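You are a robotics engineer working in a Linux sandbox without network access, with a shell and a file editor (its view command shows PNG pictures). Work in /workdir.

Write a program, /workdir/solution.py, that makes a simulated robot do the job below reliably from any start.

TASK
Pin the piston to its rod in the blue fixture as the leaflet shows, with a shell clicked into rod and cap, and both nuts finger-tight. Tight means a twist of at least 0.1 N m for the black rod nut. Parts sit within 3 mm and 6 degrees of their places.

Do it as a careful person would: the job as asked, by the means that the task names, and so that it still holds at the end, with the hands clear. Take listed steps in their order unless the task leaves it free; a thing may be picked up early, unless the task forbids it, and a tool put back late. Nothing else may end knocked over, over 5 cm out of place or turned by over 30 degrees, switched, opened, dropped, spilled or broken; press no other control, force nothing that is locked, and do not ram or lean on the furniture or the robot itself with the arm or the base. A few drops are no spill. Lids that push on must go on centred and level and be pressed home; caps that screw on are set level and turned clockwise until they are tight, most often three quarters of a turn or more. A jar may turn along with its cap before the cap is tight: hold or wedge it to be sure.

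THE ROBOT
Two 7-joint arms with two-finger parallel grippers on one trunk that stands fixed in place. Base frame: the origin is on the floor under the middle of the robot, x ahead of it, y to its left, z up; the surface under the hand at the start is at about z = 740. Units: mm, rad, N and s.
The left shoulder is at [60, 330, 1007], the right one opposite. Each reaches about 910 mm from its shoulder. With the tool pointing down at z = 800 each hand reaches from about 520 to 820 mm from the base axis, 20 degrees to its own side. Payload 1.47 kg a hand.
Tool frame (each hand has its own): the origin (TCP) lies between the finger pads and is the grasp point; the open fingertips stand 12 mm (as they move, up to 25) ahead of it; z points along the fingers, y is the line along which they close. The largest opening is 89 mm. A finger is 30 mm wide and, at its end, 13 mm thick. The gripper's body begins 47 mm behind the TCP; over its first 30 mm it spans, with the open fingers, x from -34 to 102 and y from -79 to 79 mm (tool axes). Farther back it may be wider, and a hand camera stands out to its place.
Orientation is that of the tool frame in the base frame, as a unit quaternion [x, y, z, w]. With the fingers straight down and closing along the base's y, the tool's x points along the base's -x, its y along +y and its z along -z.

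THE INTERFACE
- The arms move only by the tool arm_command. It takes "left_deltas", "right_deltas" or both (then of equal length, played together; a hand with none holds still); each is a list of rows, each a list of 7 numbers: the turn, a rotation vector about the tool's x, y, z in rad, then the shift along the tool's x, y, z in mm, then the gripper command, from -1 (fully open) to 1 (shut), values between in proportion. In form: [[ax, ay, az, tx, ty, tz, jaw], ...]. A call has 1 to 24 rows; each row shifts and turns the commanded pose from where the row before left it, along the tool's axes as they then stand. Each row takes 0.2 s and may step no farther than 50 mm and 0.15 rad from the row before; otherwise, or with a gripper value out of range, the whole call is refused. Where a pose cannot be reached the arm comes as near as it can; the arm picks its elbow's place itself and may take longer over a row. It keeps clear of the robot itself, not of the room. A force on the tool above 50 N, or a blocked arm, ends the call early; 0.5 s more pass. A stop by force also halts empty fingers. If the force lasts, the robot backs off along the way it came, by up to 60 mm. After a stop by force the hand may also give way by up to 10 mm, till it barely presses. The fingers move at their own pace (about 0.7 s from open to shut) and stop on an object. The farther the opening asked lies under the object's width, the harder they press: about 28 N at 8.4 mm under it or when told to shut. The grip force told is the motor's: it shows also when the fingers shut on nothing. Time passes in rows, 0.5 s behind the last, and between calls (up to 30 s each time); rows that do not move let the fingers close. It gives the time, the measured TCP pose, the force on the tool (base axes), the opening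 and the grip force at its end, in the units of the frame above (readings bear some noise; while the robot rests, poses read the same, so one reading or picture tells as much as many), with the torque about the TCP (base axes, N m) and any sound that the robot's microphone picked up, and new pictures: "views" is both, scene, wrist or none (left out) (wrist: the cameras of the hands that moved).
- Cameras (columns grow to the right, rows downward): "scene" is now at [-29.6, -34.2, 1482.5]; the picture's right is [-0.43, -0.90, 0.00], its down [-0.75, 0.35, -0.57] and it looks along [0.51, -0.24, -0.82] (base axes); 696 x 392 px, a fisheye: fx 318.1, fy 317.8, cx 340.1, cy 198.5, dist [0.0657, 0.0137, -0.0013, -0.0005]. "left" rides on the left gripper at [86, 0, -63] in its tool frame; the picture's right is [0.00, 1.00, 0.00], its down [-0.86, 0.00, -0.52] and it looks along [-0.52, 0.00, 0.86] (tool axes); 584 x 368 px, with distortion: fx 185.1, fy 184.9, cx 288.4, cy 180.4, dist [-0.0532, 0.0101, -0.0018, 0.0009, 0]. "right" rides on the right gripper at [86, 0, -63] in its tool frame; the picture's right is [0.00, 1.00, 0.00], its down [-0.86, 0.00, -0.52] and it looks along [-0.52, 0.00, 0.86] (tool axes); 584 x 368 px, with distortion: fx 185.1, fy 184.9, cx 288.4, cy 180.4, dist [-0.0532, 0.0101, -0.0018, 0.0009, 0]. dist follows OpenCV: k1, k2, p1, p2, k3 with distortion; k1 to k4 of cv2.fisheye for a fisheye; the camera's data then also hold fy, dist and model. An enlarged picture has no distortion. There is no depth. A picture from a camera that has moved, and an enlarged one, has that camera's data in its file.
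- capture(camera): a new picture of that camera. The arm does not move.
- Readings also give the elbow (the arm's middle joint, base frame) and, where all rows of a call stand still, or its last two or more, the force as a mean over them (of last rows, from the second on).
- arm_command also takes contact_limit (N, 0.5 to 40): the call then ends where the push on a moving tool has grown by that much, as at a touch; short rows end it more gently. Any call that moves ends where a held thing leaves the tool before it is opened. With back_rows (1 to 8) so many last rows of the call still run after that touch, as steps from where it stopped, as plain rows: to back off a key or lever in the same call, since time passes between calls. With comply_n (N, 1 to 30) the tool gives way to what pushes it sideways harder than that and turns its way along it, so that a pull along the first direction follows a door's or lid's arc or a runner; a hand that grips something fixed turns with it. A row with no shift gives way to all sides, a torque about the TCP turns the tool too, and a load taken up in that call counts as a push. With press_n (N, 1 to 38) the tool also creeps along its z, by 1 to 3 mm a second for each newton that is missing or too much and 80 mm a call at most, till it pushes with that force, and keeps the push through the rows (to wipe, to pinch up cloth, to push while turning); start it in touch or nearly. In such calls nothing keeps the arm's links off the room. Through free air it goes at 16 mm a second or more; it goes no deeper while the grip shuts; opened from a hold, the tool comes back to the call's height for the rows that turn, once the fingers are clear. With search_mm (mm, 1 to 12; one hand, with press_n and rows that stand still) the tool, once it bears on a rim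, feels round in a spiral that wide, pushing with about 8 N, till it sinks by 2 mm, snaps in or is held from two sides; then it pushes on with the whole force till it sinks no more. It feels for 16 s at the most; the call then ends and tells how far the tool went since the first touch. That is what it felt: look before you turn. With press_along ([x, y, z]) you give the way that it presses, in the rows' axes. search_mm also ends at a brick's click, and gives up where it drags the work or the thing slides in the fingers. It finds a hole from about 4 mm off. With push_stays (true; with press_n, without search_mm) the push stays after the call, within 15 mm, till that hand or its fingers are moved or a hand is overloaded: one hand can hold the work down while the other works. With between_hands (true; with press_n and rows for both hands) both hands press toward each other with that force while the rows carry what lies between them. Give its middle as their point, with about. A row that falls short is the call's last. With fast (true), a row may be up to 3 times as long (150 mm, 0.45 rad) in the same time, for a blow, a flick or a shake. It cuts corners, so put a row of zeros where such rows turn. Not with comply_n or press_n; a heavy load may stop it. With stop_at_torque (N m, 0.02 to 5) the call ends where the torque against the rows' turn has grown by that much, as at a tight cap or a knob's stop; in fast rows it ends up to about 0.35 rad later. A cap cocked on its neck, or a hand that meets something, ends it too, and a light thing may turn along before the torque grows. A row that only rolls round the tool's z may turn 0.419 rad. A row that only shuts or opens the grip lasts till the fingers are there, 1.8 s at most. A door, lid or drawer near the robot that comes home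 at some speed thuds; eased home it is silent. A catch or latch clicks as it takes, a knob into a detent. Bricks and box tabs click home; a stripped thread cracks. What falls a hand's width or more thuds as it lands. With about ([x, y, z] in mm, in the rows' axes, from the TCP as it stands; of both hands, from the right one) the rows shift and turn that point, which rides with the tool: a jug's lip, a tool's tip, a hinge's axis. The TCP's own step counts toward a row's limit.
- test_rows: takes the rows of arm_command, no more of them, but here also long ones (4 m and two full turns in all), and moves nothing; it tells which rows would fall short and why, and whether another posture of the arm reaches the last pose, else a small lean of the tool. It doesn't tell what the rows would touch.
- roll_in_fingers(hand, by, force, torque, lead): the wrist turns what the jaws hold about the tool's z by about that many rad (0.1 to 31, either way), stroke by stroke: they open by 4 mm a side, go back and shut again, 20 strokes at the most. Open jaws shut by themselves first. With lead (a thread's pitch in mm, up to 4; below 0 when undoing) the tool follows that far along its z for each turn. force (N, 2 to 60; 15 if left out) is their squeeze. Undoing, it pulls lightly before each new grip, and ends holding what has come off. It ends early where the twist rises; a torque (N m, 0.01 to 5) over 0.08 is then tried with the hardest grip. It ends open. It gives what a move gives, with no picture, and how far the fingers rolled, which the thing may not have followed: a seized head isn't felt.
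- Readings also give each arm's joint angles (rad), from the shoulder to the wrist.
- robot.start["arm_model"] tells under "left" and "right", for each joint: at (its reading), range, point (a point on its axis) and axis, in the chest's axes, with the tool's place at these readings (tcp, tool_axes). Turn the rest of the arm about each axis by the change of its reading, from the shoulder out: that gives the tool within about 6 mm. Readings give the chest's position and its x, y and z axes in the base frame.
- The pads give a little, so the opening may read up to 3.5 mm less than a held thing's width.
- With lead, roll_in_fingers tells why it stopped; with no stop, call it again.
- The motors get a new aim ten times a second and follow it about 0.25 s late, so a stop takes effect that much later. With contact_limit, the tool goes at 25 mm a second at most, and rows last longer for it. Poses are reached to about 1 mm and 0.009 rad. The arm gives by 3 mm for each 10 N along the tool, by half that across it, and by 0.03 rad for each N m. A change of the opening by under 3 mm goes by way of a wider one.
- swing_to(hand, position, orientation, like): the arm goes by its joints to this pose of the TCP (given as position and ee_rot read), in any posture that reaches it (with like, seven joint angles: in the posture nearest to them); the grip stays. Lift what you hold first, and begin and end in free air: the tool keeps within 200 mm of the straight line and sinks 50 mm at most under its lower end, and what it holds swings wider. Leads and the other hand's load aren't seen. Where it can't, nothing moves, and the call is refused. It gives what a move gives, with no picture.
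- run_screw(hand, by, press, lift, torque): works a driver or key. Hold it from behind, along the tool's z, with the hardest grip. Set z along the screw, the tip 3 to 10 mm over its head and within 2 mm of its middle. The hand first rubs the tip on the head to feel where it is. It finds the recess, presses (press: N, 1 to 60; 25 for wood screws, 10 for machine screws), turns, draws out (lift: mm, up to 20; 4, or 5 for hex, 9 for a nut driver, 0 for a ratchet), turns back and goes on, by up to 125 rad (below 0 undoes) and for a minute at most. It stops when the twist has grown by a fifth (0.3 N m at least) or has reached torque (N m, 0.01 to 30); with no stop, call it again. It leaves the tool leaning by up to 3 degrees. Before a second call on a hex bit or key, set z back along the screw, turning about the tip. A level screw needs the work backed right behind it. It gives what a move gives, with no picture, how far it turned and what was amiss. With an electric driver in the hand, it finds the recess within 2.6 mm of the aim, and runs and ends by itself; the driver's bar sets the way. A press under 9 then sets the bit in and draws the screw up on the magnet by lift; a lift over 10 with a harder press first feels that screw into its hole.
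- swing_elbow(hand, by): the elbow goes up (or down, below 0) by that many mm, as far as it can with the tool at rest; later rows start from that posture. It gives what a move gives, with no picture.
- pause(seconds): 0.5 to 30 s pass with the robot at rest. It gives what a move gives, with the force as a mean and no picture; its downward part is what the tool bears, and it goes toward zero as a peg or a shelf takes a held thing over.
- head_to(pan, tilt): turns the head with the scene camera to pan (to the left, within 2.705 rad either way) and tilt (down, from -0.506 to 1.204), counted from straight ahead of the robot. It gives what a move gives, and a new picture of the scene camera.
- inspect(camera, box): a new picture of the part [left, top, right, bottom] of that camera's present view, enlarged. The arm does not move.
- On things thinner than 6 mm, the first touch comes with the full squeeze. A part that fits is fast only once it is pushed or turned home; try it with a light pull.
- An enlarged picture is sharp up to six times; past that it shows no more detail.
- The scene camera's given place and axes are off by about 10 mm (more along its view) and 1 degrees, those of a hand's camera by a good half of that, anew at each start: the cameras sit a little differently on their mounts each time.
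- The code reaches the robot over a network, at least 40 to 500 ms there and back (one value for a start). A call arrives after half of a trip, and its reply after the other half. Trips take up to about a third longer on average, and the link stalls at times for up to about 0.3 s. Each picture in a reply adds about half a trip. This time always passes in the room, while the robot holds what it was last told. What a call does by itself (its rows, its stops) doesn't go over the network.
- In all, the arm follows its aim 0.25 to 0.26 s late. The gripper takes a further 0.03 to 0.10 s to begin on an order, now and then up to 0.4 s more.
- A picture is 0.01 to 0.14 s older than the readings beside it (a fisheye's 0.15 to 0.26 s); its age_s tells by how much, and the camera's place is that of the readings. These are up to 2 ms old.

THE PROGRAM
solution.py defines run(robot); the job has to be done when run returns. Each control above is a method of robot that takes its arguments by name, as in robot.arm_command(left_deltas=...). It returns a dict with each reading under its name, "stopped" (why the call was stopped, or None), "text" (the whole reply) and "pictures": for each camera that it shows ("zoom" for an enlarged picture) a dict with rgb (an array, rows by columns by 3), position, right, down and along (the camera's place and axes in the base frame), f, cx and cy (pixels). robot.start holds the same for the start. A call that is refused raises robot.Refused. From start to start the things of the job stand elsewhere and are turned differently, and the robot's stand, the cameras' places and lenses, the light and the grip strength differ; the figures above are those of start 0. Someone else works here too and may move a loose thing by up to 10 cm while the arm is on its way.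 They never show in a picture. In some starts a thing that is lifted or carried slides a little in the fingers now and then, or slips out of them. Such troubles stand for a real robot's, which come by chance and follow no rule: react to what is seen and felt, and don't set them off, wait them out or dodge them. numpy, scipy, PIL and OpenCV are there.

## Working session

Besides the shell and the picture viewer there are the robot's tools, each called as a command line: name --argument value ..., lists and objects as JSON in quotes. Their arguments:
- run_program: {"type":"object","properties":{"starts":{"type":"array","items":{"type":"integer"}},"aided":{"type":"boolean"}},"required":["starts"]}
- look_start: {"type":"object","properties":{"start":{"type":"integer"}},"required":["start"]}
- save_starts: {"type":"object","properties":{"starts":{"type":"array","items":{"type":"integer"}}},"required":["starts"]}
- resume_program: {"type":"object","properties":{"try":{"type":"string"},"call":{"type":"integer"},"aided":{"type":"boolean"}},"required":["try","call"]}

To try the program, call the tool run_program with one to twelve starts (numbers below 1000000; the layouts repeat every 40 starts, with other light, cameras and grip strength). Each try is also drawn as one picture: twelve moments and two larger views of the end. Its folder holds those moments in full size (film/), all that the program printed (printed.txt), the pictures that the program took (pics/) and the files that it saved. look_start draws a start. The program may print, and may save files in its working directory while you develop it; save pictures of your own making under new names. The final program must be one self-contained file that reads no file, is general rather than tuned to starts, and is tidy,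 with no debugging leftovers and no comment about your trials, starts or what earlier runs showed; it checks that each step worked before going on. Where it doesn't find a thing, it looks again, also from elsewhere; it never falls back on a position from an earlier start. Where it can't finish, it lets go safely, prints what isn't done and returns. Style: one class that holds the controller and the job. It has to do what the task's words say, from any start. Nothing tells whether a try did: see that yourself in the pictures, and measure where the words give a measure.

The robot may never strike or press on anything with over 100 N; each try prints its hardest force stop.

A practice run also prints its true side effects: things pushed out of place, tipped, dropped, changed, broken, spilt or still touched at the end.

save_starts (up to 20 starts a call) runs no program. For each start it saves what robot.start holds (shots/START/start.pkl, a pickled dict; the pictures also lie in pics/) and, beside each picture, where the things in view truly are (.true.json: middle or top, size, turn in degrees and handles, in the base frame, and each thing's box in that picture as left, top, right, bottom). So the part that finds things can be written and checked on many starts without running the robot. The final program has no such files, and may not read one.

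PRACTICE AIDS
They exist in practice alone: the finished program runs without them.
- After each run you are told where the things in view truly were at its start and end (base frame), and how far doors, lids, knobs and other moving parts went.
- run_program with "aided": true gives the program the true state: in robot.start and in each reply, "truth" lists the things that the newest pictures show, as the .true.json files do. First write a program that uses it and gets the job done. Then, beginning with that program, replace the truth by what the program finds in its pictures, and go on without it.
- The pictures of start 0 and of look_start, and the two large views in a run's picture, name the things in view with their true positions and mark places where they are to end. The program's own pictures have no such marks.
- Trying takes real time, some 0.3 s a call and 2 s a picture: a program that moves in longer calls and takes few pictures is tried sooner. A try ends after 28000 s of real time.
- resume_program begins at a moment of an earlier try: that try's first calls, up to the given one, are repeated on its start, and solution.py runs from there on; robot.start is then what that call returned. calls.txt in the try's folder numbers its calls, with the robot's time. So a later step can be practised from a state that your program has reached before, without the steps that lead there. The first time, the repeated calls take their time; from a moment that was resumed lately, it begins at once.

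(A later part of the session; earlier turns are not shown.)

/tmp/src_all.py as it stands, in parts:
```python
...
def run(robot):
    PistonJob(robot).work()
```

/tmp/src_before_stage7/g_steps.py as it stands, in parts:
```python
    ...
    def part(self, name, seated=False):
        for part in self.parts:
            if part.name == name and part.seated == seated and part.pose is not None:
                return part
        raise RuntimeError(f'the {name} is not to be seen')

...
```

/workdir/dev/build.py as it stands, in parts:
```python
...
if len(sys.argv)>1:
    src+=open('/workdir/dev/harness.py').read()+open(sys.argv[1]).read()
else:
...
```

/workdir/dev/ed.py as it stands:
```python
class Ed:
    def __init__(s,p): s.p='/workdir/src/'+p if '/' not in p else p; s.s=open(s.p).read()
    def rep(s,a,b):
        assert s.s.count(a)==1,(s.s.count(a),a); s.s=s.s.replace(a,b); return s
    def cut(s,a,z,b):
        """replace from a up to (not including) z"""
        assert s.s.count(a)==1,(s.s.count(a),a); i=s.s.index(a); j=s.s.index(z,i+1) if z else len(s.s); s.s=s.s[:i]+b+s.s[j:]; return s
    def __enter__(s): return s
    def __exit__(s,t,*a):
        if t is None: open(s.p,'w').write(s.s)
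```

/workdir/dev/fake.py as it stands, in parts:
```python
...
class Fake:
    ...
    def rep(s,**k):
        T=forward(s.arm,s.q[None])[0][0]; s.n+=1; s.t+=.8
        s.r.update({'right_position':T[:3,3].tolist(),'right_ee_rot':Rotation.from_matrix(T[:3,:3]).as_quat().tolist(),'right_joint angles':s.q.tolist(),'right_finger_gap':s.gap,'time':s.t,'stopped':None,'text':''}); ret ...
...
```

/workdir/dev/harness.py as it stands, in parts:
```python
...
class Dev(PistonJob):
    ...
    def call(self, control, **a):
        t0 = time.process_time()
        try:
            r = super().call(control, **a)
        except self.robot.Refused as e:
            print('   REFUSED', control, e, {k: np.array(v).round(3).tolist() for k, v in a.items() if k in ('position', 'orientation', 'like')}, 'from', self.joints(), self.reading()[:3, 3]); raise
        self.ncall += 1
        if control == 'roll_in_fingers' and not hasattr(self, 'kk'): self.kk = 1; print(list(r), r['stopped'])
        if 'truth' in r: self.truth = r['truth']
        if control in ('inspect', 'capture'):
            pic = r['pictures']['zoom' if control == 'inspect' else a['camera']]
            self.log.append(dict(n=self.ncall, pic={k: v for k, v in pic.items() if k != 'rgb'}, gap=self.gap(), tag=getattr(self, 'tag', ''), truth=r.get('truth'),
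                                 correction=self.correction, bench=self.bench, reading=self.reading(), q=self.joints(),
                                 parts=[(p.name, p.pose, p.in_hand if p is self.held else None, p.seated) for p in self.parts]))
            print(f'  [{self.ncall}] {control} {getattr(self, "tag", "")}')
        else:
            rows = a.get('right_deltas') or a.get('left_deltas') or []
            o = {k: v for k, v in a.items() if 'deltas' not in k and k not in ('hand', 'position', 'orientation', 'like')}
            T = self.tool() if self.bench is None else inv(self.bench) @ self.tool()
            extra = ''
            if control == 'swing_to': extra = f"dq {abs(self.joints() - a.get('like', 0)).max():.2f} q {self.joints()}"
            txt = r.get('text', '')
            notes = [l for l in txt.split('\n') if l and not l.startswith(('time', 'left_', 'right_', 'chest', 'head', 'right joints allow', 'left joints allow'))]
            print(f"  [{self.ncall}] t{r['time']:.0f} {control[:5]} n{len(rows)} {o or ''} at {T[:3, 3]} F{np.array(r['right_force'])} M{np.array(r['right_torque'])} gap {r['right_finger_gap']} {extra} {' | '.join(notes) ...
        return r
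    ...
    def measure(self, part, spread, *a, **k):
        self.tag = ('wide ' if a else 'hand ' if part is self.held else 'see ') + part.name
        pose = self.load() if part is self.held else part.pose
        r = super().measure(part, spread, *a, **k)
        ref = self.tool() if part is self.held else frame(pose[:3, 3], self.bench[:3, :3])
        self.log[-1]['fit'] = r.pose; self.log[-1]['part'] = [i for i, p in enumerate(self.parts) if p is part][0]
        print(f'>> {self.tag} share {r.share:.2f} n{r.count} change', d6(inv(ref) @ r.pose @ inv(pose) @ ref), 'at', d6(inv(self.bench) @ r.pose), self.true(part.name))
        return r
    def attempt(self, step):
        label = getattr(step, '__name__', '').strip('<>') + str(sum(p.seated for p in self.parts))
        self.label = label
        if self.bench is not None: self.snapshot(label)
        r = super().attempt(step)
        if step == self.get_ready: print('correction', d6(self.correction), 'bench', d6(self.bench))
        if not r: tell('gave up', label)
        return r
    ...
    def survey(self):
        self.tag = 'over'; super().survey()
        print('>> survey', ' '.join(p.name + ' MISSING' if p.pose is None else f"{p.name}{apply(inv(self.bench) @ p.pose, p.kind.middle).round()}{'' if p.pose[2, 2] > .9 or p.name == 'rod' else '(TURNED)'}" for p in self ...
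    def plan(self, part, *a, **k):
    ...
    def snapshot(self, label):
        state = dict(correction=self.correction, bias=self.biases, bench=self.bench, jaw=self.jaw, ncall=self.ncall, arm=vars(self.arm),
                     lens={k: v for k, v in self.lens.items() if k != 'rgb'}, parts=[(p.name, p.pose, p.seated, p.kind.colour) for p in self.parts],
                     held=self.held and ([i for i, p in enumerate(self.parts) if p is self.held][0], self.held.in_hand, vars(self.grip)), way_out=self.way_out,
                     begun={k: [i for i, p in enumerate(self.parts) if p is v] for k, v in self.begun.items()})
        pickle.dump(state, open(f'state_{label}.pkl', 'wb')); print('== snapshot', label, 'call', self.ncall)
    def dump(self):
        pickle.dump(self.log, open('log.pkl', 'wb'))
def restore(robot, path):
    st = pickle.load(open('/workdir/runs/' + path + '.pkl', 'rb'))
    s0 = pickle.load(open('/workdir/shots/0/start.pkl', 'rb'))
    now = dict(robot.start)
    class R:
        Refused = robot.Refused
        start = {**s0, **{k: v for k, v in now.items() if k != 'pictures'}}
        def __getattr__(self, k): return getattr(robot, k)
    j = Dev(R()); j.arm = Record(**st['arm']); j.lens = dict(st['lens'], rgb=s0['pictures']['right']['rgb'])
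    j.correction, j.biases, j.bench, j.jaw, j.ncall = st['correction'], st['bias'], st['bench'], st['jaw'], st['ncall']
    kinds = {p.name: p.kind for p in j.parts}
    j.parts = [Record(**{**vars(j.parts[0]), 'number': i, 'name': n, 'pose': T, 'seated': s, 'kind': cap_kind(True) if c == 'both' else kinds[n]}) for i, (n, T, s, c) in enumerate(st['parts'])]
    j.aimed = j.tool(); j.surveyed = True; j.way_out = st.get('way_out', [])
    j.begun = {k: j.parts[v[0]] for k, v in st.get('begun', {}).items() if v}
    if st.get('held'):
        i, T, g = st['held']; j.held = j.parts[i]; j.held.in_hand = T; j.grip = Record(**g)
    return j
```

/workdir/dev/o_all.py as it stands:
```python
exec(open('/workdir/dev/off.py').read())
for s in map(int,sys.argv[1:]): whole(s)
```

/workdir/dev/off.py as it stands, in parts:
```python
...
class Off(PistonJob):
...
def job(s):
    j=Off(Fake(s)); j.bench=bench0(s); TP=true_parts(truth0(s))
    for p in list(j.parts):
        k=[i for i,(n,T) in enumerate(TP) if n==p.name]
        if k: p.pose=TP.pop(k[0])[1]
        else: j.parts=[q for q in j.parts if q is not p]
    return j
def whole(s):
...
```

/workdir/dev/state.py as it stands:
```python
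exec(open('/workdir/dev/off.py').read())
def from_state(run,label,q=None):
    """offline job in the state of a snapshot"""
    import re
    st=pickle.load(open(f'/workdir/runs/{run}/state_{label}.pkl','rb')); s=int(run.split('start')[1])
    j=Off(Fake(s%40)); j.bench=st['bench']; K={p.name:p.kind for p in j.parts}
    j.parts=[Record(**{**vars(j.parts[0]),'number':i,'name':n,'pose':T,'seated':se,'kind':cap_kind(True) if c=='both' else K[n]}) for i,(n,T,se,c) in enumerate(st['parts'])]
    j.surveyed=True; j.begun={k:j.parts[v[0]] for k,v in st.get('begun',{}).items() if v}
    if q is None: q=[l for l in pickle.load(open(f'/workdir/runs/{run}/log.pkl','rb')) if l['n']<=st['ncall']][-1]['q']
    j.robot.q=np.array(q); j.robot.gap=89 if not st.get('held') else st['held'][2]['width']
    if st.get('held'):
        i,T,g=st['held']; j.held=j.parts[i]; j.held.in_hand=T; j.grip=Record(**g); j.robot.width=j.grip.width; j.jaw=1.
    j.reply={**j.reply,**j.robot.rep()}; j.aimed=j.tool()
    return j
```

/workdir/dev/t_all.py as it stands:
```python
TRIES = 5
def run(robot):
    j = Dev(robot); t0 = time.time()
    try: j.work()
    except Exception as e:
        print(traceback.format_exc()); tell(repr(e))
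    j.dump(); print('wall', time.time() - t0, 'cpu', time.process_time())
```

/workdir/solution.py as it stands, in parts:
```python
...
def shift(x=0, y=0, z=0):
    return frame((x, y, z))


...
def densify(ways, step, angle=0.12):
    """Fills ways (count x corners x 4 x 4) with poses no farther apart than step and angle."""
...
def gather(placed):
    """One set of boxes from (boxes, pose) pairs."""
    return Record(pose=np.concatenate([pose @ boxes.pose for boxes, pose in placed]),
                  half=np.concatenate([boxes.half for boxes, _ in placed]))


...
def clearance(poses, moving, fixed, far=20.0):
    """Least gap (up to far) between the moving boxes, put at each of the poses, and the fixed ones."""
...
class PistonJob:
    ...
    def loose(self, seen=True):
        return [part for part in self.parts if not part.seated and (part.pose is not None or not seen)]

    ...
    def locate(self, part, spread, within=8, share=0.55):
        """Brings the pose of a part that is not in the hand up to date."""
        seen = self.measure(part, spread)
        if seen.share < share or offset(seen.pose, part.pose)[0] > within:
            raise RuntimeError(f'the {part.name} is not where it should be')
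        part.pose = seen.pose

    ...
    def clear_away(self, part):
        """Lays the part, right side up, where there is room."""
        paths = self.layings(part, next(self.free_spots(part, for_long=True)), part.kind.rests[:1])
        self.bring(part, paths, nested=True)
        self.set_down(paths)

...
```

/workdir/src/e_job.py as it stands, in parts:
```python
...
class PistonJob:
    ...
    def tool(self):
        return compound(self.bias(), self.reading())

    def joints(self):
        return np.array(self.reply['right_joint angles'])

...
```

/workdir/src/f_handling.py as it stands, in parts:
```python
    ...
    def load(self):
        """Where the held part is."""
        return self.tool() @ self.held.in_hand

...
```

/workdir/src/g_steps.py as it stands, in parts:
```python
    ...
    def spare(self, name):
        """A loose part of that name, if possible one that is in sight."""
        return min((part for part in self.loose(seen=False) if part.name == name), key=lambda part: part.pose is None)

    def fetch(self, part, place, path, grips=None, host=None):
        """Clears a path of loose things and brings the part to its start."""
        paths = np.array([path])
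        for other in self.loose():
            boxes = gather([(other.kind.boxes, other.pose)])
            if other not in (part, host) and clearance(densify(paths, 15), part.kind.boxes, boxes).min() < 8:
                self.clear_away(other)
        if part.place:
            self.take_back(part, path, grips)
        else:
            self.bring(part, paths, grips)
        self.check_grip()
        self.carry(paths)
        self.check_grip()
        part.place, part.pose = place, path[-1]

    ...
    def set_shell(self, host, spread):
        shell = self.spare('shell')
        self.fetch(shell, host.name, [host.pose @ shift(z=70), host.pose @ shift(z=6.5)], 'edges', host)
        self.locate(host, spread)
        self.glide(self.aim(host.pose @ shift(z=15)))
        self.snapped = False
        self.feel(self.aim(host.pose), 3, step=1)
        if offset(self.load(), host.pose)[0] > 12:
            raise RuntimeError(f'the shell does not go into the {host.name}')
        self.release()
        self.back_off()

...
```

```bash
cd /workdir && cat src/b_models.py src/d_arm.py
```

```text
# ---------------------------------------------------------------- the hand

CAMERA = shift(86, 0, -63) @ turn(Y, -31.231) @ turn(Z, 90)
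WIDEST = 89.0


def fingertip(gap):
    """How far the fingertips stand ahead of the TCP at this opening."""
    return np.sqrt(54.7 ** 2 - (gap / 2 - 9.2) ** 2) - 30.1


@lru_cache(maxsize=None)
def hand_boxes(gap):
    y, tip = gap / 2, fingertip(gap)
    return blocks([
        *block_pair(-15.3, 15.3, y, y + 7.1, tip - 42, tip),
        *block_pair(-8, 8, y + 6, y + 14, tip - 42, tip - 7),
        *block_pair(-15, 15, y + 3, y + 19, tip - 47, tip - 37, margin=1),
        *block_pair(-15, 15, y + 3, y + 28, tip - 64, tip - 47, margin=2),
        *block_pair(-8, 8, 52, 79, -85, -38, margin=3),
        block(-22, 22, -54, 54, -75, -45, margin=3), block(-30, 30, -54, 54, -110, -75, margin=3),
        block(-36, 36, -54, 54, -150, -110, margin=3),
        block(-57, -30, -16, 16, -122, -80, margin=4),
        block(-14, 14, -16, 16, -28, 2, frame((83.5, 0, -70)) @ turn(Y, -38), margin=5),
        block(-6, 6, -6, 6, -70, 0, frame((88, 0, -88)) @ turn(Y, 54), margin=4)])


@lru_cache(maxsize=64)
def finger_shapes(gap):
    """The finger plates, to be seen, and all of the hand that can hide things from its camera."""
    y, tip = gap / 2, fingertip(gap)

    def plate(half, back, short, corner, y0, y1):
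        end = tip - short
        return prism([(-half, tip - back), (half, tip - back), (half, end - corner), (half - corner, end),
                      (corner - half, end), (-half, end - corner)], Y, y + y0, y + y1)

    plates = mirrored([plate(15.7, 39.4, 0, 2.2, 2.15, 7.15), plate(14.63, 38.3, 1.1, 1.9, 0.16, 2.15),
                       plate(7.5, 39.4, 7.2, 4, 7.15, 14.1)], Y)
    links = mirrored([cuboid(-16, 16, y + 1, y + 30, tip - 66, tip - 35), cuboid(-9, 9, 50, 80, -85, -37)], Y)
    links.append(cuboid(-24, 24, -56, 56, -80, -43))
    around = mirrored([cuboid(-16.1, 16.1, y - 0.2, y + 7.7, tip - 42, tip + 0.4),
                       cuboid(-8.5, 8.5, y + 6, y + 14.6, tip - 42, tip - 6.7)], Y)
    return Record(plates=mesh(plates), links=mesh(links), whole=mesh(around + links))


# ---------------------------------------------------------------- the bench, in the fixture's frame
# Its origin lies on the table under the assembled rod; x runs along the pin, toward the upright.

TABLE = 739.3
MAT = (-285, 110, -204, 235)
HOLDER = shift(-140, -100.5)
PISTON_SEAT, PIN_SEAT, ROD_SEAT = shift(0.8, 0, 3.6), shift(1.5, 0, 31.4), shift(z=153.3)
ROD_LENGTH, STUD_SPREAD, STUD_LENGTH, CAP_HEIGHT = 122.0, 32.0, 40.9, 26.5
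PITCH, THREAD = 1.25, 8.4   # a nut slips onto its stud until it is so far above the cap

FIXTURE = Record(
    shape=mesh([
        *mirrored([cuboid(-16.7, 39.7, 24.2, 37.6, 126.25, 135.45),
                   *mirrored([prism([(10.5, 135.45), (17.15, 135.45), (17.15, 143.5), (13.35, 143.5), (10.5, 139.45)],
                                    Y, 25, 38.1)], X),
                   prism([(-35.9, 42), (-16.2, 36.55), (30, 36.55), (30, 46.2), (-35.9, 46.2)], Z, 3.2, 13)], Y),
        cuboid(-41.2, 72, -58.2, 58.2, 0, 3.2), prism([(-60.15, 0), (-41.2, 0), (-41.2, 3.2)], Y, -40.3, 40.3),
        cuboid(39.7, 55.2, -37.6, 37.6, 3.2, 135.45), cuboid(29.75, 39.7, -11.7, 11.7, 23.1, 42.6),
        cuboid(39.6, 39.7, -30.2, 30.2, 79.4, 100.05)]),
    boxes=blocks([block(-60.5, 72.5, -58.5, 58.5, 0, 3.3), block(39.7, 55.5, -38, 38, 0, 135.5),
                  block(29.5, 40, -12, 12, 23, 45), *block_pair(-17, 40, 24, 38, 126, 135.5),
                  *block_pair(-17.3, 17.3, 24, 38, 135, 143.5), *block_pair(-36.5, 30, 36.5, 46.5, 0, 12.8)]))

PIN_HOLDER = Record(
    shape=mesh([cuboid(-12, 12, -26, 26, 0, 5), cuboid(-12, 12, -9.5, 9.5, 5, 24.7)]),
    boxes=blocks([block(-12, 12, -26, 26, 0, 8), block(-12, 12, -10.5, 10.5, 0, 24.7)]))

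SURROUNDINGS = blocks([
    block(-297, 400, -400, 900, -100, 0),                                  # table
    block(-900, 600, -400, -227, -100, 900),                               # side wall
    block(121, 400, -400, 900, 0, 85),                                     # ledge
    block(0, 100, -400, 900, -20, 500, shift(128, 0, 85) @ turn(Y, 35)),   # leaflets
    block(41, 125, 278, 900, 0, 118), block(-52, 6, 337, 900, 0, 50),      # next station
    block(-48, -16, 318, 340, 0, 8), block(-292, -78, 277, 900, 0, 16)])


# ---------------------------------------------------------------- the parts
# In each part's frame x runs along its bore (the nut's runs along z) and z points up as it stands in the fixture;
# cap and shell are drawn hollow side up.

def grips(closing, width, centre, tilts, depths, cost=0.0, name=''):
    """Grips that close along an axis on a centre, tilted about that axis, with the tips so deep past the centre."""
    found = []
    for tilt in tilts:
        for rank, depth in enumerate(depths):
            for side in (0, 180):
                pose = (frame(centre) @ closing @ hand_axes(0, tilt) @ turn(Z, side)
                        @ shift(z=depth - fingertip(width)))
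                found.append(Record(pose=pose, width=width, opening=min(WIDEST, width + 11.0),
                                    cost=cost + 0.4 * rank, name=name))
    return found


def corner_grips(closing, width, point, tilts, cost, ahead=8):
    """Tilted grips for things that lie low: the lower corners of the fingertips come down beside the point."""
    found = []
    for tilt in tilts:
        along = ahead * np.cos(np.radians(tilt)) * np.sign(tilt), 0, 15 * abs(np.sin(np.radians(tilt)))
        found += grips(closing, width, point + apply(closing, along), (tilt,), (0,), cost)
    return found


def turned_back(rest, offered):
    """Grips that were laid out for a part resting another way up, in the part's own frame."""
    return [Record(**{**vars(grip), 'pose': inv(rest) @ grip.pose}) for grip in offered]


def resting(shape, rotation, height=0):
    """The pose in which the shape, turned this way, has its lowest point at that height."""
    return shift(z=height - apply(rotation, shape.points)[:, Z].min()) @ rotation


def part_kind(pieces, boxes, rests, offered, symmetry=(0, 180), colour='steel', spots=4):
    """A kind of part, with those of the offered grips for which the hand stays clear of the part itself."""
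    boxes = blocks(boxes)
    fitting = [grip for grip in offered
               if clearance(grip.pose @ np.array([shift(z=-back) for back in (0, 20, 40)]),
                            hand_boxes(grip.opening), boxes).min() > 1]
    shape = mesh(pieces)
    low, high = shape.points.min(0), shape.points.max(0)
    return Record(shape=shape, boxes=boxes, grips=fitting, symmetry=np.array([turn(Z, a) for a in symmetry]),
                  rests=[resting(shape, rest) for rest in rests],
                  middle=(low + high) / 2, size=norm(high - low), colour=colour, spots=spots)


def joined(kind, other, pose):
    """The kind of part that results when another is fixed to it in that pose."""
    shape = mesh([(kind.shape.points, kind.shape.faces), (apply(pose, other.shape.points), other.shape.faces)])
    boxes = gather([(kind.boxes, np.eye(4)), (other.boxes, pose)])
    return Record(**{**vars(kind), 'shape': shape, 'boxes': boxes, 'colour': 'both'})


def headings(kind, rest, step):
    """The turns about the vertical that give a part, resting this way, all of its different poses."""
    span = 360 / len(kind.symmetry) if abs(rest[Z, Z]) > 0.9 else 360
    return np.linspace(0, span, int(np.ceil(span / step)), endpoint=False)


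def settled(kind, pose, level):
    """The pose set exactly flat on a level surface, if the part rests on that."""
    up = pose[Z, :3].round()
    if norm(up - pose[Z, :3]) > 0.15 or abs(apply(pose, kind.shape.points)[:, Z].min() - level) > 4:
        return pose
    return resting(kind.shape, pose @ twist(np.r_[0, 0, 0, np.cross(up, pose[Z, :3])]), level)


ALONG_X, ALONG_Y = turn(Z, 90), np.eye(4)
UPRIGHT, ON_FACE, OVERTURNED, ON_SIDE = np.eye(4), turn(Y, 90), turn(Y, 180), turn(X, 103)
ALL_ROUND = range(-180, 180, 10)


def piston_kind():
    crown = lathe([(0.1, 0), (36, 0), (36, 15.65), (28.85, 15.65), (28.85, 11.15), (0.1, 11.15)], Z, count=36)
    skirts = mirrored([tube(32.2, 36, 15.65, 49.4, Z, arc=(48.2, 131.8), count=10)], Y)
    bosses = mirrored([tube(9.45, 14.5, 10.8, 28.9, X, (0, 27.6)),
                       *mirrored([cuboid(19.6, 23.25, 11, 26, 11.15, 43.5)], Y)], X)
    boxes = [block(-36, 36, -9.7, 9.7, 0, 16, turn(Z, a)) for a in range(0, 180, 30)]
    boxes += [block(-24, 24, -36, 36, 16, 49.5), block(-30.5, 30.5, -14.5, 14.5, 16, 42.5)]
    offered = grips(ALONG_Y, 72, (0, 0, 34), ALL_ROUND, (13, 9), name='skirts')
    for angle in (-30, -15, 15, 30):
        offered += grips(turn(Z, angle), 72, (0, 0, 34), range(-45, 46, 15), (18, 12), cost=1.5)
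    for angle in range(45, 136, 15):
        offered += grips(turn(Z, angle), 72, (0, 0, 10), (-30, -15, 0, 15, 30), (3, -2), cost=2.5)
    for grip in offered:
        grip.opening = 87.0
    return part_kind([crown, *skirts, *bosses], boxes, [UPRIGHT], offered)


def rod_kind():
    def arc(radius, angle):
        return radius * np.cos(angle), -radius * np.sin(angle)

    corner = np.arcsin(17.6 / 29)
    pairs = [((22, 0), (39.7, 0)), (arc(22, corner / 3), (39.7, -17.6)), (arc(22, corner * 2 / 3), (31, -17.6))]
    pairs += [(arc(22, a), arc(29, a)) for a in np.linspace(corner, np.pi / 2, 6)]
    pairs += [((-a[0], a[1]), (-b[0], b[1])) for a, b in pairs[-2::-1]]
    stud = post([(3.6, 0), (3.6, STUD_LENGTH - 1), (2.8, STUD_LENGTH)], (0, STUD_SPREAD), 12)
    pieces = [band(pairs, 9.65), tube(9.6, 13.55, -9.4, 9.4, X, (0, -122), count=20), *mirrored([stud], Y),
              prism([(-13.2, -23), (13.2, -23), (8.2, -116), (-8.2, -116)], X, -6.1, 6.1)]
    boxes = [*block_pair(-10, 10, 22, 40, -18, 0), block(-10, 10, -22, 22, -29, -21),
             block(-6.7, 6.7, -12.7, 12.7, -109, -29), block(-9.5, 9.5, -13.5, 13.5, -135.5, -108.5),
             *block_pair(-4, 4, 28, 36, 0, STUD_LENGTH)]
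    offered = grips(ALONG_Y, 80, (0, 0, -9), [s * t for t in range(40, 145, 5) for s in (1, -1)], (8, 4, 1),
                    name='ends')
    offered += grips(ALONG_Y, 23, (0, 0, -52), [s * t for t in range(30, 160, 10) for s in (1, -1)], (8, 4, 0),
                     cost=0.5)
    return part_kind(pieces, boxes, [ON_FACE], offered)


def cap_kind():
    bore = [(22 * np.cos(a), -22 * np.sin(a)) for a in np.linspace(0, np.pi, 17)]
    pairs = [((y, z), (y, -28.15 if abs(y) < 21.9 else -CAP_HEIGHT)) for y, z in [(39.4, 0), *bore, (-39.4, 0)]]
    holes = [post([(4.4, z - 0.05), (4.4, z + 0.05)], (0, STUD_SPREAD)) for z in (0, -CAP_HEIGHT)]
    boxes = [*block_pair(-10, 10, 22, 40, -CAP_HEIGHT, 0), block(-10, 10, -22, 22, -29, -21)]
    offered = grips(ALONG_Y, 80, (0, 0, -11), range(-70, 71, 10), (9, 4, 0))
    offered += grips(ALONG_Y, 80, (0, 0, -18), range(80, 281, 10), (9, 4, 0))
    offered += grips(ALONG_X, 20, (0, 0, -20), (-20, 0, 20), (7, 2), cost=0.5)
    offered += corner_grips(ALONG_X, 20, (0, 28, -23), range(-60, 61, 10), 2)
    offered += grips(ALONG_X, 20, (0, 0, -20), (160, 180, 200), (10, 5))
    return part_kind([band(pairs, 10), *mirrored(holes, Y)], boxes, [UPRIGHT, ON_FACE, OVERTURNED], offered, spots=6)


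def shell_kind():
    offered = grips(ALONG_X, 17, (0, 0, -20.4), (0,), (0,), name='edges')
    offered += corner_grips(ALONG_X, 17, (0, 0, -20.4), (15, 30, 45), 1)
    offered += grips(ALONG_Y, 43, (0, 0, -3), range(-45, 46, 15), (7, 3), cost=2.5)
    offered += turned_back(ON_FACE, corner_grips(ALONG_Y, 43, (0, 0, -5), range(-70, 71, 10), 2.5, ahead=12))
    offered += grips(ALONG_X, 17, (0, 0, -20.4), range(120, 241, 10), (4,), cost=2.5)
    return part_kind([tube(19.7, 21.62, -8.45, 8.45, X, arc=(181, 359), count=20)],
                     [block(-8.5, 8.5, -21.7, 21.7, -21.7, 0)], [UPRIGHT, ON_FACE, OVERTURNED], offered, colour='copper')


def pin_kind():
    body = lathe([(5.8, -28.2), (7.8, -28.2), (9, -27), (9, 27), (7.8, 28.2), (5.8, 28.2)], X)
    offered = grips(ALONG_Y, 18, (0, 0, 0), (-30, 0, 30), (7, 2, -1), cost=1)
    for tilt in range(10, 65, 5):
        for x, cost in ((-29, 0), (-32, 0.7), (-35, 1.4)):
            offered += grips(ALONG_Y, 18, (x, 0, 0), (tilt,), (9, 5, 2), cost, name='end')
    return part_kind([body], [block(-28, 28, -9, 9, -9, 9)], [UPRIGHT], offered)


def pin_pushes():
    """Ways of pushing the pin's near end with a corner of the shut fingertips."""
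    return [Record(pose=shift(-28, 0, -1) @ hand_axes(0, tilt) @ shift(-14.3, 0, 0.7 - fingertip(0)) @ turn(Z, side),
                   width=0.0, opening=0.0, cost=abs(tilt - 40) / 20) for tilt in range(20, 65, 5) for side in (0, 180)]


def shell_presses():
    """Ways of pressing the shut fingertips into the shell's hollow."""
    return [Record(pose=shift(z=-13.3) @ hand_axes(azimuth, 0) @ shift(z=-fingertip(0)), width=0.0, opening=0.0,
                   cost=0.0) for azimuth in (90, -90)]


def nut_kind():
    pieces = [post([(8.4, 0), (8.4, 2.1)], count=20), post([(7.42, 2.1), (7.42, 10.55)], count=6),
              post([(4.4, 10.5), (4.4, 10.6)]), post([(4.4, -0.05), (4.4, 0.05)])]
    offered = []
    for angle in range(-24, 25, 8):
        offered += grips(turn(Z, angle), 13, (0, 0, 4.5), (0,), (0,), cost=abs(angle) / 10, name='flats')
        offered += corner_grips(turn(Z, angle), 13, (0, 0, 2.5), range(15, 61, 9), 1 + abs(angle) / 10)
    for rest, point in ((ON_SIDE, (0, -1, -5.5)), (OVERTURNED, (0, 0, -8))):
        offered += turned_back(rest, corner_grips(ALONG_X, 16.8, point, range(-45, 46, 15), 2.5, ahead=11))
    return part_kind(pieces, [block(-8.5, 8.5, -8.5, 8.5, 0, 2.2), block(-7.5, 7.5, -7, 7, 0, 10.5)],
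                     [UPRIGHT, OVERTURNED, ON_SIDE], offered, symmetry=range(0, 360, 60), spots=12)


# ---------------------------------------------------------------- the arm

def make_arm(start):
    model, chest = start['arm_model']['right'], squared(start['chest position'], start['chest axes'])
    axes = np.array(model['axis']) @ chest[:3, :3].T
    axes /= norm(axes, axis=1)[:, None]
    tool = squared(model['tcp'], model['tool_axes'])
    return Record(at=np.array(model['at']), limits=np.array(model['range']), points=apply(chest, model['point']),
                  axes=axes, cross=np.cross(np.eye(3), axes[:, None]), tool=chest @ tool)


def forward(arm, joints):
    """Tool pose, joint points, joint axes and Jacobian (lengths in units of 300 mm) for each set of joint angles."""
    rotation, origin = np.tile(np.eye(3), (len(joints), 1, 1)), np.zeros((len(joints), 3))
    points, axes = np.empty((2, len(joints), 7, 3))
    for i, (angle, cross) in enumerate(zip((joints - arm.at).T[..., None, None], arm.cross)):
        points[:, i], axes[:, i] = rotation @ arm.points[i] + origin, rotation @ arm.axes[i]
        rotation = rotation @ (np.eye(3) + np.sin(angle) * cross + (1 - np.cos(angle)) * (cross @ cross))
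        origin = points[:, i] - rotation @ arm.points[i]
    tool = np.tile(np.eye(4), (len(joints), 1, 1))
    tool[:, :3, :3], tool[:, :3, 3] = rotation, origin
    tool = tool @ arm.tool
    jacobian = np.concatenate([np.cross(axes, tool[:, None, :3, 3] - points) / 300, axes], 2).swapaxes(1, 2)
    return tool, points, axes, jacobian


def pursue(arm, joints, targets, rounds):
    """Moves the joints toward the targets by the least change, as the robot does. Gives joints and the miss in mm."""
    for _ in range(rounds):
        tool, _, _, jacobian = forward(arm, joints)
        spin = Rotation.from_matrix(targets[:, :3, :3] @ tool[:, :3, :3].swapaxes(1, 2)).as_rotvec()
        error = np.c_[(targets[:, :3, 3] - tool[:, :3, 3]) / 300, spin]
        back = jacobian.swapaxes(1, 2)
        change = (back @ np.linalg.solve(jacobian @ back + 2e-4 * np.eye(6), error[..., None]))[..., 0]
        joints = joints + change * np.minimum(1, 0.5 / (abs(change).max(1, keepdims=True) + 1e-9))
    return joints, 300 * norm(error, axis=1)


def follow(arm, joints, ways):
    """The joint angles along each of the dense ways, and where the arm keeps to it."""
    track, kept = [], []
    for targets in ways.swapaxes(0, 1):
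        joints, miss = pursue(arm, joints, targets, 2)
        track.append(joints)
        kept.append(miss < 8)
    return np.stack(track, 1), np.stack(kept, 1)


def postures(arm, targets):
    """Several sets of joint angles for each target (elbow in five places, wrist both ways), and which reach it."""
    wrist = targets[:, :3, 3] - 250 * targets[:, :3, Z] - arm.points[0]
    seeds = np.array([(*shoulder, 1.6, *hand) for hand in ((0, 1.2, 0), (2.2, -0.6, 0), (-2.2, -0.6, 0))
                      for shoulder in ((0, 0.2, 0), (1, 0.6, -0.9), (-1, 0.6, 0.9), (-1, -0.6, 0.9), (1, -0.5, -0.9))])
    joints = (seeds + np.arctan2(wrist[:, Y], wrist[:, X])[:, None, None] * np.eye(7)[0]).reshape(-1, 7)
    targets = np.repeat(targets, len(seeds), axis=0)
    rest = forward(arm, joints)[0][:, :3, :3].swapaxes(1, 2) @ targets[:, :3, :3]
    joints[:, 6] = np.arctan2(rest[:, 1, 0] - rest[:, 0, 1], rest[:, 0, 0] + rest[:, 1, 1])
    joints, miss = pursue(arm, joints, targets, 14)
    joints[:, ::2] = (joints[:, ::2] + np.pi) % (2 * np.pi) - np.pi
    return joints.reshape(-1, len(seeds), 7), (miss < 1).reshape(-1, len(seeds))


def ease(arm, joints, obstacles):
    """Room for the links, travel in the joints and agility: 0 where they run out, 1 where they are ample."""
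    flat = joints.reshape(-1, 7)
    tool, points, axes, jacobian = forward(arm, flat)
    elbow, wrist, flange = points[:, 3], points[:, 4], points[:, 6]
    forearm, aside = [wrist - back * axes[:, 4] for back in (80, 160, 240)], -70 * axes[:, 3]
    links = np.stack([elbow, elbow + aside, (elbow + forearm[2]) / 2 + aside, forearm[2] + aside, *forearm,
                      wrist - 40 * axes[:, 5], wrist + 25 * axes[:, 5], flange - 95 * axes[:, 6],
                      flange - 30 * axes[:, 6]], 1)
    room = (point_distance(links, obstacles).min(2) - (70, 72, 72, 72, 72, 62, 62, 57, 62, 57, 45)).min(1)
    hand = (tool[:, None] @ np.array([[0, 0, -10, 1], [95, 0, -80, 1], [0, 55, -65, 1], [0, -55, -65, 1],
                                      [0, 0, -130, 1]])[..., None])[..., :3, 0]
    upper = np.stack([arm.points[0] + share * (points[:, 2] - arm.points[0]) for share in (0, 0.35, 0.7)], 1)
    column = np.broadcast_to(arm.points[0] - np.outer((80, 170, 260), (0, 0, 1)), upper.shape)
    for outer, inner, apart in ((hand, np.concatenate([upper, column, links[:, 3:7]], 1), 85),
                                (links[:, 7:], np.concatenate([upper, column], 1), 115)):
        room = np.minimum(room, norm(outer[:, :, None] - inner[:, None], axis=3).min((1, 2)) - apart)
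    travel = np.minimum(flat - arm.limits[:, 0], arm.limits[:, 1] - flat).min(1)
    agility = np.sqrt(np.maximum(np.linalg.eigvalsh(jacobian @ jacobian.swapaxes(1, 2))[:, 0], 0))
    margins = (room - 5) / 50, (travel - 0.12) / 0.45, (agility - 0.08) / 0.15
    return np.array(margins).reshape(3, *joints.shape[:-1])


def strain(arm, joints, obstacles, least):
    """How awkward each posture is; infinite where it leaves less than the least margin."""
    margins = ease(arm, joints, obstacles)
    return np.where(margins.min(0) < least, np.inf, 3 * (np.maximum(1 - margins, 0) ** 2).sum(0))


def best_postures(arm, ways, obstacles, near, least=0.05):
    """For each way, the cost of the easiest posture in which the arm can follow it, and its first joint angles.

    The ways lie close together, so those that end turned alike are rated once.
    """
    _, distinct, alike = np.unique(np.round(ways[:, -1, :3, :3].reshape(-1, 9) + 1e-4, 1), True, True, axis=0)
    joints, reached = postures(arm, ways[distinct, -1])
    cost = np.where(reached, strain(arm, joints, obstacles, least), np.inf)
    extra = 0.15 * norm(joints - near, axis=2) + 0.25 * abs(joints[..., 4])
    cost[np.argsort(np.argsort(cost + extra)) >= 4] = np.inf
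    way, seed = np.nonzero(np.isfinite(cost))
    if len(way):
        track, kept = follow(arm, joints[way, seed], densify(ways[distinct, ::-1], 35)[way])
        joints[way, seed] = track[:, -1]
        cost[way, seed] = np.where(kept, strain(arm, track, obstacles, least), np.inf).max(1)
    best = alike, (cost + extra).argmin(1)[alike]
    return (cost + extra)[best], pursue(arm, joints[best], ways[:, 0], 3)[0]
```

```bash
cd /workdir && grep -n "Record" src/a_geometry.py | head -3 && python3 - <<'E'
exec(open('/workdir/dev/ed.py').read())
with Ed('/workdir/dev/harness.py') as e:
    e.rep("p.in_hand if p is self.held else None, p.seated) for p in self.parts]))", "p.in_hand if p is self.held else None, p.place) for p in self.parts]))")
    e.rep("self.tag = ('wide ' if a else 'hand ' if part is self.held else 'see ') + part.name", "self.tag = ('wide ' if k.get('reach') else 'hand ' if part is self.held else 'see ') + part.name")
    e.rep("str(sum(p.seated for p in self.parts))", "str(8 - len(self.parts) + sum(bool(p.place) for p in self.parts))")
    e.rep("for p in self.parts if not p.seated))", "for p in self.parts if not p.place))")
    e.cut("        state = dict(correction", "        pickle.dump(state", """        state = dict(correction=self.correction, bias=self.biases, bench=self.bench, jaw=self.jaw, ncall=self.ncall, arm=vars(self.arm),
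                     lens={k: v for k, v in self.lens.items() if k != 'rgb'}, parts=[(p.number, p.name, p.pose, p.place) for p in self.parts], joins=self.joins,
                     held=self.held and (self.held.number, self.held.in_hand, vars(self.grip)), way_out=self.way_out, q=self.joints())
""")
    e.rep("    def dump(self):", """    joins = ()
    def join(self, host, part, pose):
        self.joins = (*self.joins, (host.number, part.number, pose)); super().join(host, part, pose)
    def dump(self):""")
    e.cut("    kinds = {p.name: p.kind for p in j.parts}", "", """    put_back(j, st); j.aimed = j.tool()
    return j
def put_back(j, st):
    P = list(j.parts)
    for h, p, T in st['joins']: j.join(P[h], P[p], T)
    for n, _, T, place in st['parts']: P[n].pose, P[n].place = T, place
    j.surveyed = True; j.way_out = st['way_out']
    if st['held']:
        n, T, g = st['held']; j.held = P[n]; j.held.in_hand = T; j.grip = Record(**g)
""")
open('/workdir/dev/state.py','w').write('''exec(open('/workdir/dev/off.py').read())
def from_state(run,label,q=None):
    """offline job in the state of a snapshot"""
    st=pickle.load(open(f'/workdir/runs/{run}/state_{label}.pkl','rb')); s=int(run.split('start')[1])
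    j=Off(Fake(s%40)); j.bench=st['bench']; P=list(j.parts)
    for h,p,T in st['joins']: j.join(P[h],P[p],T)
    for n,_,T,place in st['parts']: P[n].pose,P[n].place=T,place
    j.surveyed=True
    j.robot.q=np.array(st['q'] if q is None else q); j.robot.gap=89 if not st['held'] else st['held'][2]['width']
    if st['held']:
        n,T,g=st['held']; j.held=P[n]; j.held.in_hand=T; j.grip=Record(**g); j.robot.width=j.grip.width; j.jaw=1.
    j.reply={**j.reply,**j.robot.rep()}; j.aimed=j.tool()
    return j
''')
E
cat dev/fake.py; cat dev/lib.py | head -70
```

```text
8:from types import SimpleNamespace as Record
94:    return Record(pose=np.array([pose for pose, _ in items]), half=np.array([half for _, half in items]))
99:    return Record(pose=np.concatenate([pose @ boxes.pose for boxes, pose in placed]),
exec(open('/workdir/dev/lib.py').read())
class Fake:
    class Refused(Exception): pass
    def __init__(s,n):
        s.start=start0(n); s.arm=make_arm(s.start); s.q=np.array(s.start['right_joint angles']); s.r=dict(s.start); s.t=0; s.gap=89.; s.width=None; s.n=0; s.trace=[]
    def rep(s,**k):
        T=forward(s.arm,s.q[None])[0][0]; s.n+=1; s.t+=.8
        s.r.update({'right_position':T[:3,3].tolist(),'right_ee_rot':Rotation.from_matrix(T[:3,:3]).as_quat().tolist(),'right_joint angles':s.q.tolist(),'right_finger_gap':s.gap,'time':s.t,'stopped':None,'text':''}); return dict(s.r,**k)
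    def arm_command(s,right_deltas=None,left_deltas=None,**k):
        if left_deltas: s.r['left_position']=[380,380,1100]; return s.rep()
        T=forward(s.arm,s.q[None])[0][0]
        for r in right_deltas:
            assert norm(r[:3])<=.15 and norm(r[3:6])<=50
            T=T@twist(np.r_[r[3:6],r[:3]]); q,m=pursue(s.arm,s.q[None],T[None],4); s.q=np.clip(q[0],s.arm.limits[:,0],s.arm.limits[:,1]); s.t+=.2
            s.gap=max(44.5*(1-r[6]),s.width or 0); s.trace.append(s.q)
        return s.rep()
    def swing_to(s,hand,position,orientation,like):
        T=frame(position,Rotation.from_quat(orientation).as_matrix()); q,m=pursue(s.arm,np.array([like]),T[None],10); assert m[0]<1
        s.t+=1+abs(q[0]-s.q).max(); s.trace+=list(np.linspace(s.q,q[0],10)); s.q=q[0]; return s.rep()
    def roll_in_fingers(s,**k): return s.rep(text='stopped rose to the torque', **{'fingers rolled': 45})
import sys,glob,pickle,json,time
open('/tmp/src_all.py','w').write(''.join(open(f).read() for f in sorted(glob.glob('/workdir/src/[a-z]_*.py')))); exec(compile(open('/tmp/src_all.py').read(),'/tmp/src_all.py','exec'))
np.set_printoptions(precision=2,suppress=True,linewidth=190)
def truth0(s):
    T={}
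    for c in ['left','right','scene']:
        for t in json.load(open(f'/workdir/shots/{s%40}/pics/000_{c}.true.json'))['things']: T[(t['name'],tuple(t['centre']))]=t
    return list(T.values())
def bench0(s):
    p=[t for t in truth0(s) if t['name']=='piston pin'][0]['centre']; return shift(p[0]+140,p[1]+100.5,TABLE)
def start0(s): return pickle.load(open(f'/workdir/shots/{s}/start.pkl','rb'))
def draw(v,items,scale=1,step=1.0,gain=1,im=None,screens=()):
    if im is None: im=cv2.resize(np.clip(v.rgb*float(gain),0,255).astype(np.uint8),None,fx=scale,fy=scale,interpolation=cv2.INTER_CUBIC)
    for k,(sh,T) in enumerate(items):
        P,u,n=expected_edges(v,sh,T,step,list(screens)+[o for j,o in enumerate(items) if j!=k])
        for x in np.round((u+.5)*scale-.5).astype(int): im[x[1],x[0]]=(0,255,0)
    return im
def save(ims,out,cols,scale=1):
    h=max(m.shape[0] for m in ims);w=max(m.shape[1] for m in ims)
    W=np.zeros((h*((len(ims)+cols-1)//cols),w*cols,3),np.uint8)
    for i,m in enumerate(ims): W[i//cols*h:i//cols*h+m.shape[0],i%cols*w:i%cols*w+m.shape[1]]=m
    if scale!=1: W=cv2.resize(W,None,fx=scale,fy=scale,interpolation=cv2.INTER_AREA)
    cv2.imwrite(out,W[...,::-1])
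def deg6(T): w=untwist(T); return np.r_[w[:3],np.degrees(w[3:])]
def load_run(d):
    """views of a run, in order, with .log entry"""
    L=pickle.load(open(d+'/log.pkl','rb')); files=sorted(f for f in glob.glob(d+'/pics/*.png') if not f.split('/')[-1].startswith('000'))
    assert len(files)==len(L),(len(files),len(L))
    out=[]
    for f,l in zip(files,L):
        v=make_view(dict(l['pic'],rgb=cv2.imread(f)[...,::-1].copy()),l['correction'],l['gap']); v.log=l; v.tag=l['tag']; v.file=f; out.append(v)
    return out
KINDS=None
def kinds():
    global KINDS
    if KINDS is None: KINDS=dict(piston=piston_kind(), rod=rod_kind(), pin=pin_kind(), cap=cap_kind(), shell=shell_kind(), nut=nut_kind())
    return KINDS
NAMES={'piston':'piston','connecting rod':'rod','piston pin':'pin','rod cap':'cap','bearing shell':'shell','black rod nut':'nut'}
def true_parts(things):
    out=[]
    for t in things:
        if t['name'] not in NAMES: continue
        n=NAMES[t['name']]; k=kinds()[n]; c=np.array(t['centre'])
        if n=='pin': T=frame(c)
        elif n=='rod':
            T=turn(Z,t['yaw']+90)@k.rests[0]; T=shift(*(c-apply(T,k.middle))[:2],TABLE)@T
        else: T=shift(c[0],c[1],TABLE)@turn(Z,t['yaw']+90)@k.rests[0]
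        out.append((n,T))
    return out
```

```bash
cd /workdir && python3 - <<'E'
exec(open('/workdir/dev/ed.py').read())
with Ed('/workdir/dev/off.py') as e:
    e.rep("        else: j.parts=[q for q in j.parts if q is not p]\n", "        else: p.pose=None\n")
E
export OMP_NUM_THREADS=1 OPENBLAS_NUM_THREADS=1; (python3 dev/o_all.py 0 4 12 16 24 8 > /tmp/oa.txt 2>&1 &) ; python3 dev/o_all.py 1 5 13 21 32 30 > /tmp/ob.txt 2>&1; sleep 20; cat /tmp/oa.txt /tmp/ob.txt | cut -c1-700
```

```text
0  |room |piston 8sk:t40a-169U>t40a0U D1 |rod 7en:t15a174U>t75a0D |pin 6en:t20a180D>t20a-0D D0 D2 |push |shell1 1ed:t0a108U>t0a-90U |shell2 2ed:t0a90U>t0a71U |cap 18:t10a161D>L 14:t60a-120U>L 8:t10a60D>t80a0U |nut1 6fl:t0a155U>t0a0U |nut2 2fl:t0a-2U>t0a0U D1 |nut3 53s n459
4  |room |piston 7sk:t50a-59U>t50a0U |rod 8en:t15a-177U>t75a0D |pin 6en:t20a180D>t20a-0D D0 D0 D2 |push |shell1 2ed:t0a80U>t0a-90U |shell2 1ed:t0a107U>t0a11U |cap 16:t0a101U>L 13:t60a-60U>L D1 7:t10a60U>t80a0D |nut1 3fl:t0a45U>t0a0U |nut2 4fl:t0a138U>t0a0U |nut3 61s n438
12  |room |piston 16:t30a-113D>L d1 6sk:t50a-90U>t50a0U D2 |rod 9en:t0a-180U>t90a-0D |pin 6en:t20a180D>t20a-0D D2 |push |shell1 1ed:t0a84U>t0a-90U |shell2 3ed:t0a-127U>t0a-10U |cap 16:t0a80U>L 13:t60a-60U>L 7:t10a30U>t80a-0D |nut1 3fl:t0a41U>t0a0U |nut2 3fl:t0a39U>t0a0U |nut3 49s n479
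16  |room |piston 21:t15a-63D>L D0 D1 9sk:t50a0U>t50a0U d2 D0 D0 D0 D2 |rod 8en:t15a-159U>t75a0D D2 |pin 6en:t20a180D>t20a-0D D0 D0 D2 |push |shell1 1ed:t0a79U>t0a-90U |shell2 8:t30a-118D>L 2ed:t0a30U>t0a56U |cap 19:t20a-34D>L D1 14:t60a-120U>L 8:t10a60D>t80a0U |nut1 4fl:t0a36U>t0a0U |nut2 5fl:t0a158U>t0a0U |nut3 48s n556
24  |room |piston 17sk:t10a-95U>L D1 7sk:t40a-30U>t40a0U |rod 7en:t15a176U>t75a0D |pin 6en:t20a180D>t20a-0D D2 |push |shell1 1ed:t0a74U>t0a-90U |shell2 6ed:t0a-61U>t0a55U |cap 17:t20a145D>L 13:t60a-120U>L 8:t10a90D>t80a-0U |nut1 2fl:t0a40U>t0a0U |nut2 8fl:t0a-162U>t0a0U |nut3 38s n491
8  |room |piston 3sk:t50a-77D>t50a0D D2 |rod 10:t0a20U>L 6en:t20a-30D>t70a-0U |pin 5en:t20a180D>t20a-0D D0 D2 |push |shell1 1ed:t0a61U>t0a-90U |shell2 1ed:t0a90U>t0a3U |cap 11:t60a-87U>L 5:t30a120D>t60a0U |nut1 8:t42a-69D>L 2fl:t0a-60U>t0a0U |nut2 2fl:t0a-7U>t0a0U |nut3 49s n356
1  |room 11:t50a-16U>t50a-0U |piston 6sk:t50a-99U>t50a0U D2 |rod 7en:t15a-166U>t75a0D |pin 6en:t20a180D>t20a-0D D0 D0 D0 D2 |push |shell1 1ed:t0a58U>t0a-90U |shell2 3ed:t0a78U>t0a-30U D2 |cap 21:t0a-30U>L 14:t60a-120U>L 7:t30a120D>t60a0U D2 |nut1 5fl:t0a131U>t0a0U |nut2 9:t42a-104D>L 3fl:t0a90U>t0a0U |nut3 61s n514
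5  |room |piston 6sk:t40a-79U>t40a0U |rod 7en:t5a-7D>t95a0D |pin 6en:t20a180D>t20a-0D D0 D0 D0 D2 |push |shell1 2ed:t0a85U>t0a-90U |shell2 3ed:t0a107U>t0a65U |cap 16:t60a-25U>L 8:t10a60D>t80a0U |nut1 7fl:t0a44U>t0a-76U |nut2 2fl:t0a49U>t0a0U |nut3 48s n418
13  |room |piston 8sk:t50a-5D>t50a0D D0 D2 d1 |rod 7en:t0a165U>t90a0D D1 |pin 6en:t20a180D>t20a-0D D0 D2 |push |shell1 1ed:t0a97U>t0a-90U |shell2 2ed:t0a64U>t0a112U |cap 17:t20a-158D>L 13:t60a-120U>L 8:t10a90D>t80a0U |nut1 2fl:t0a2U>t0a0U |nut2 6fl:t0a-34U>t0a0U D1 |nut3 45s n461
21  |room |piston 6sk:t50a-51U>t50a0U |rod 7en:t15a-178U>t75a0D |pin 6en:t20a180D>t20a-0D D0 D0 D0 D2 |push |shell1 3ed:t0a101U>t0a-90U |shell2 8:t30a-113D>L 2ed:t0a90U>t0a2U |cap 13:t60a-88U>L 8:t10a60D>t80a0U |nut1 4fl:t0a-1U>t0a0U |nut2 4fl:t0a-113U>t0a0U |nut3 34s n446
32  |room |piston 7sk:t20a145D>L 3sk:t50a-150D>t50a0D D0 D0 D0 D2 |rod 11en:t10a17U>L 7en:t20a-60D>t70a0U |pin 6en:t20a180D>t20a-0D D2 |push |shell1 2ed:t0a104U>t0a-90U |shell2 1:t30a-97D>t30a-150D D1 3ed:t0a71U>t0a-0U |cap 13:t60a-90U>L D1 6:t30a-120U>t60a0D |nut1 6fl:t0a68U>t0a0U |nut2 2fl:t0a36U>t0a0U |nut3 48s n420
30  |room 7:t51a-29U>t51a-106U |piston 4sk:t50a-107U>t50a0U D2 |rod 6en:t0a-153U>t90a0D |pin 4en:t45a-0U>t45a-0U D1 |push |shell1 3ed:t0a82U>t0a90U |shell2 2ed:t0a60U>t0a64U |cap 15:t10a154D>L 11:t60a90U>L D1 5:t20a-90D>t70a0U D1 |nut1 3fl:t0a35U>t0a0U |nut2 2fl:t0a30U>t0a0U |nut3 48s n395
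```

```bash
cd /workdir && python3 - <<'E'
exec(open('/workdir/dev/ed.py').read())
with Ed('g_steps.py') as e:
    e.rep("""        shell = self.spare('shell')
        self.fetch(shell, host.name, [host.pose @ shift(z=70), host.pose @ shift(z=6.5)], 'edges', host)
        self.locate(host, spread)
""", """        shell, below = self.spare('shell'), host.pose
        self.fetch(shell, host.name, [below @ shift(z=70), below @ shift(z=6.5)], 'edges', host)
        host.pose = below
        self.locate(host, spread)
""")
    e.rep("""        for other in self.loose():
            boxes = gather([(other.kind.boxes, other.pose)])
            if other not in (part, host) and clearance(densify(paths, 15), part.kind.boxes, boxes).min() < 8:
                self.clear_away(other)
""", """        for other in [other for other in self.loose() if other not in (part, host) and
                      clearance(densify(paths, 15), part.kind.boxes, gather([(other.kind.boxes, other.pose)])).min() < 8]:
            self.clear_away(other)
""")
E
python3 dev/build.py dev/t_all.py && wc -l solution.py
```

```text
2021 lines
2021 solution.py
```

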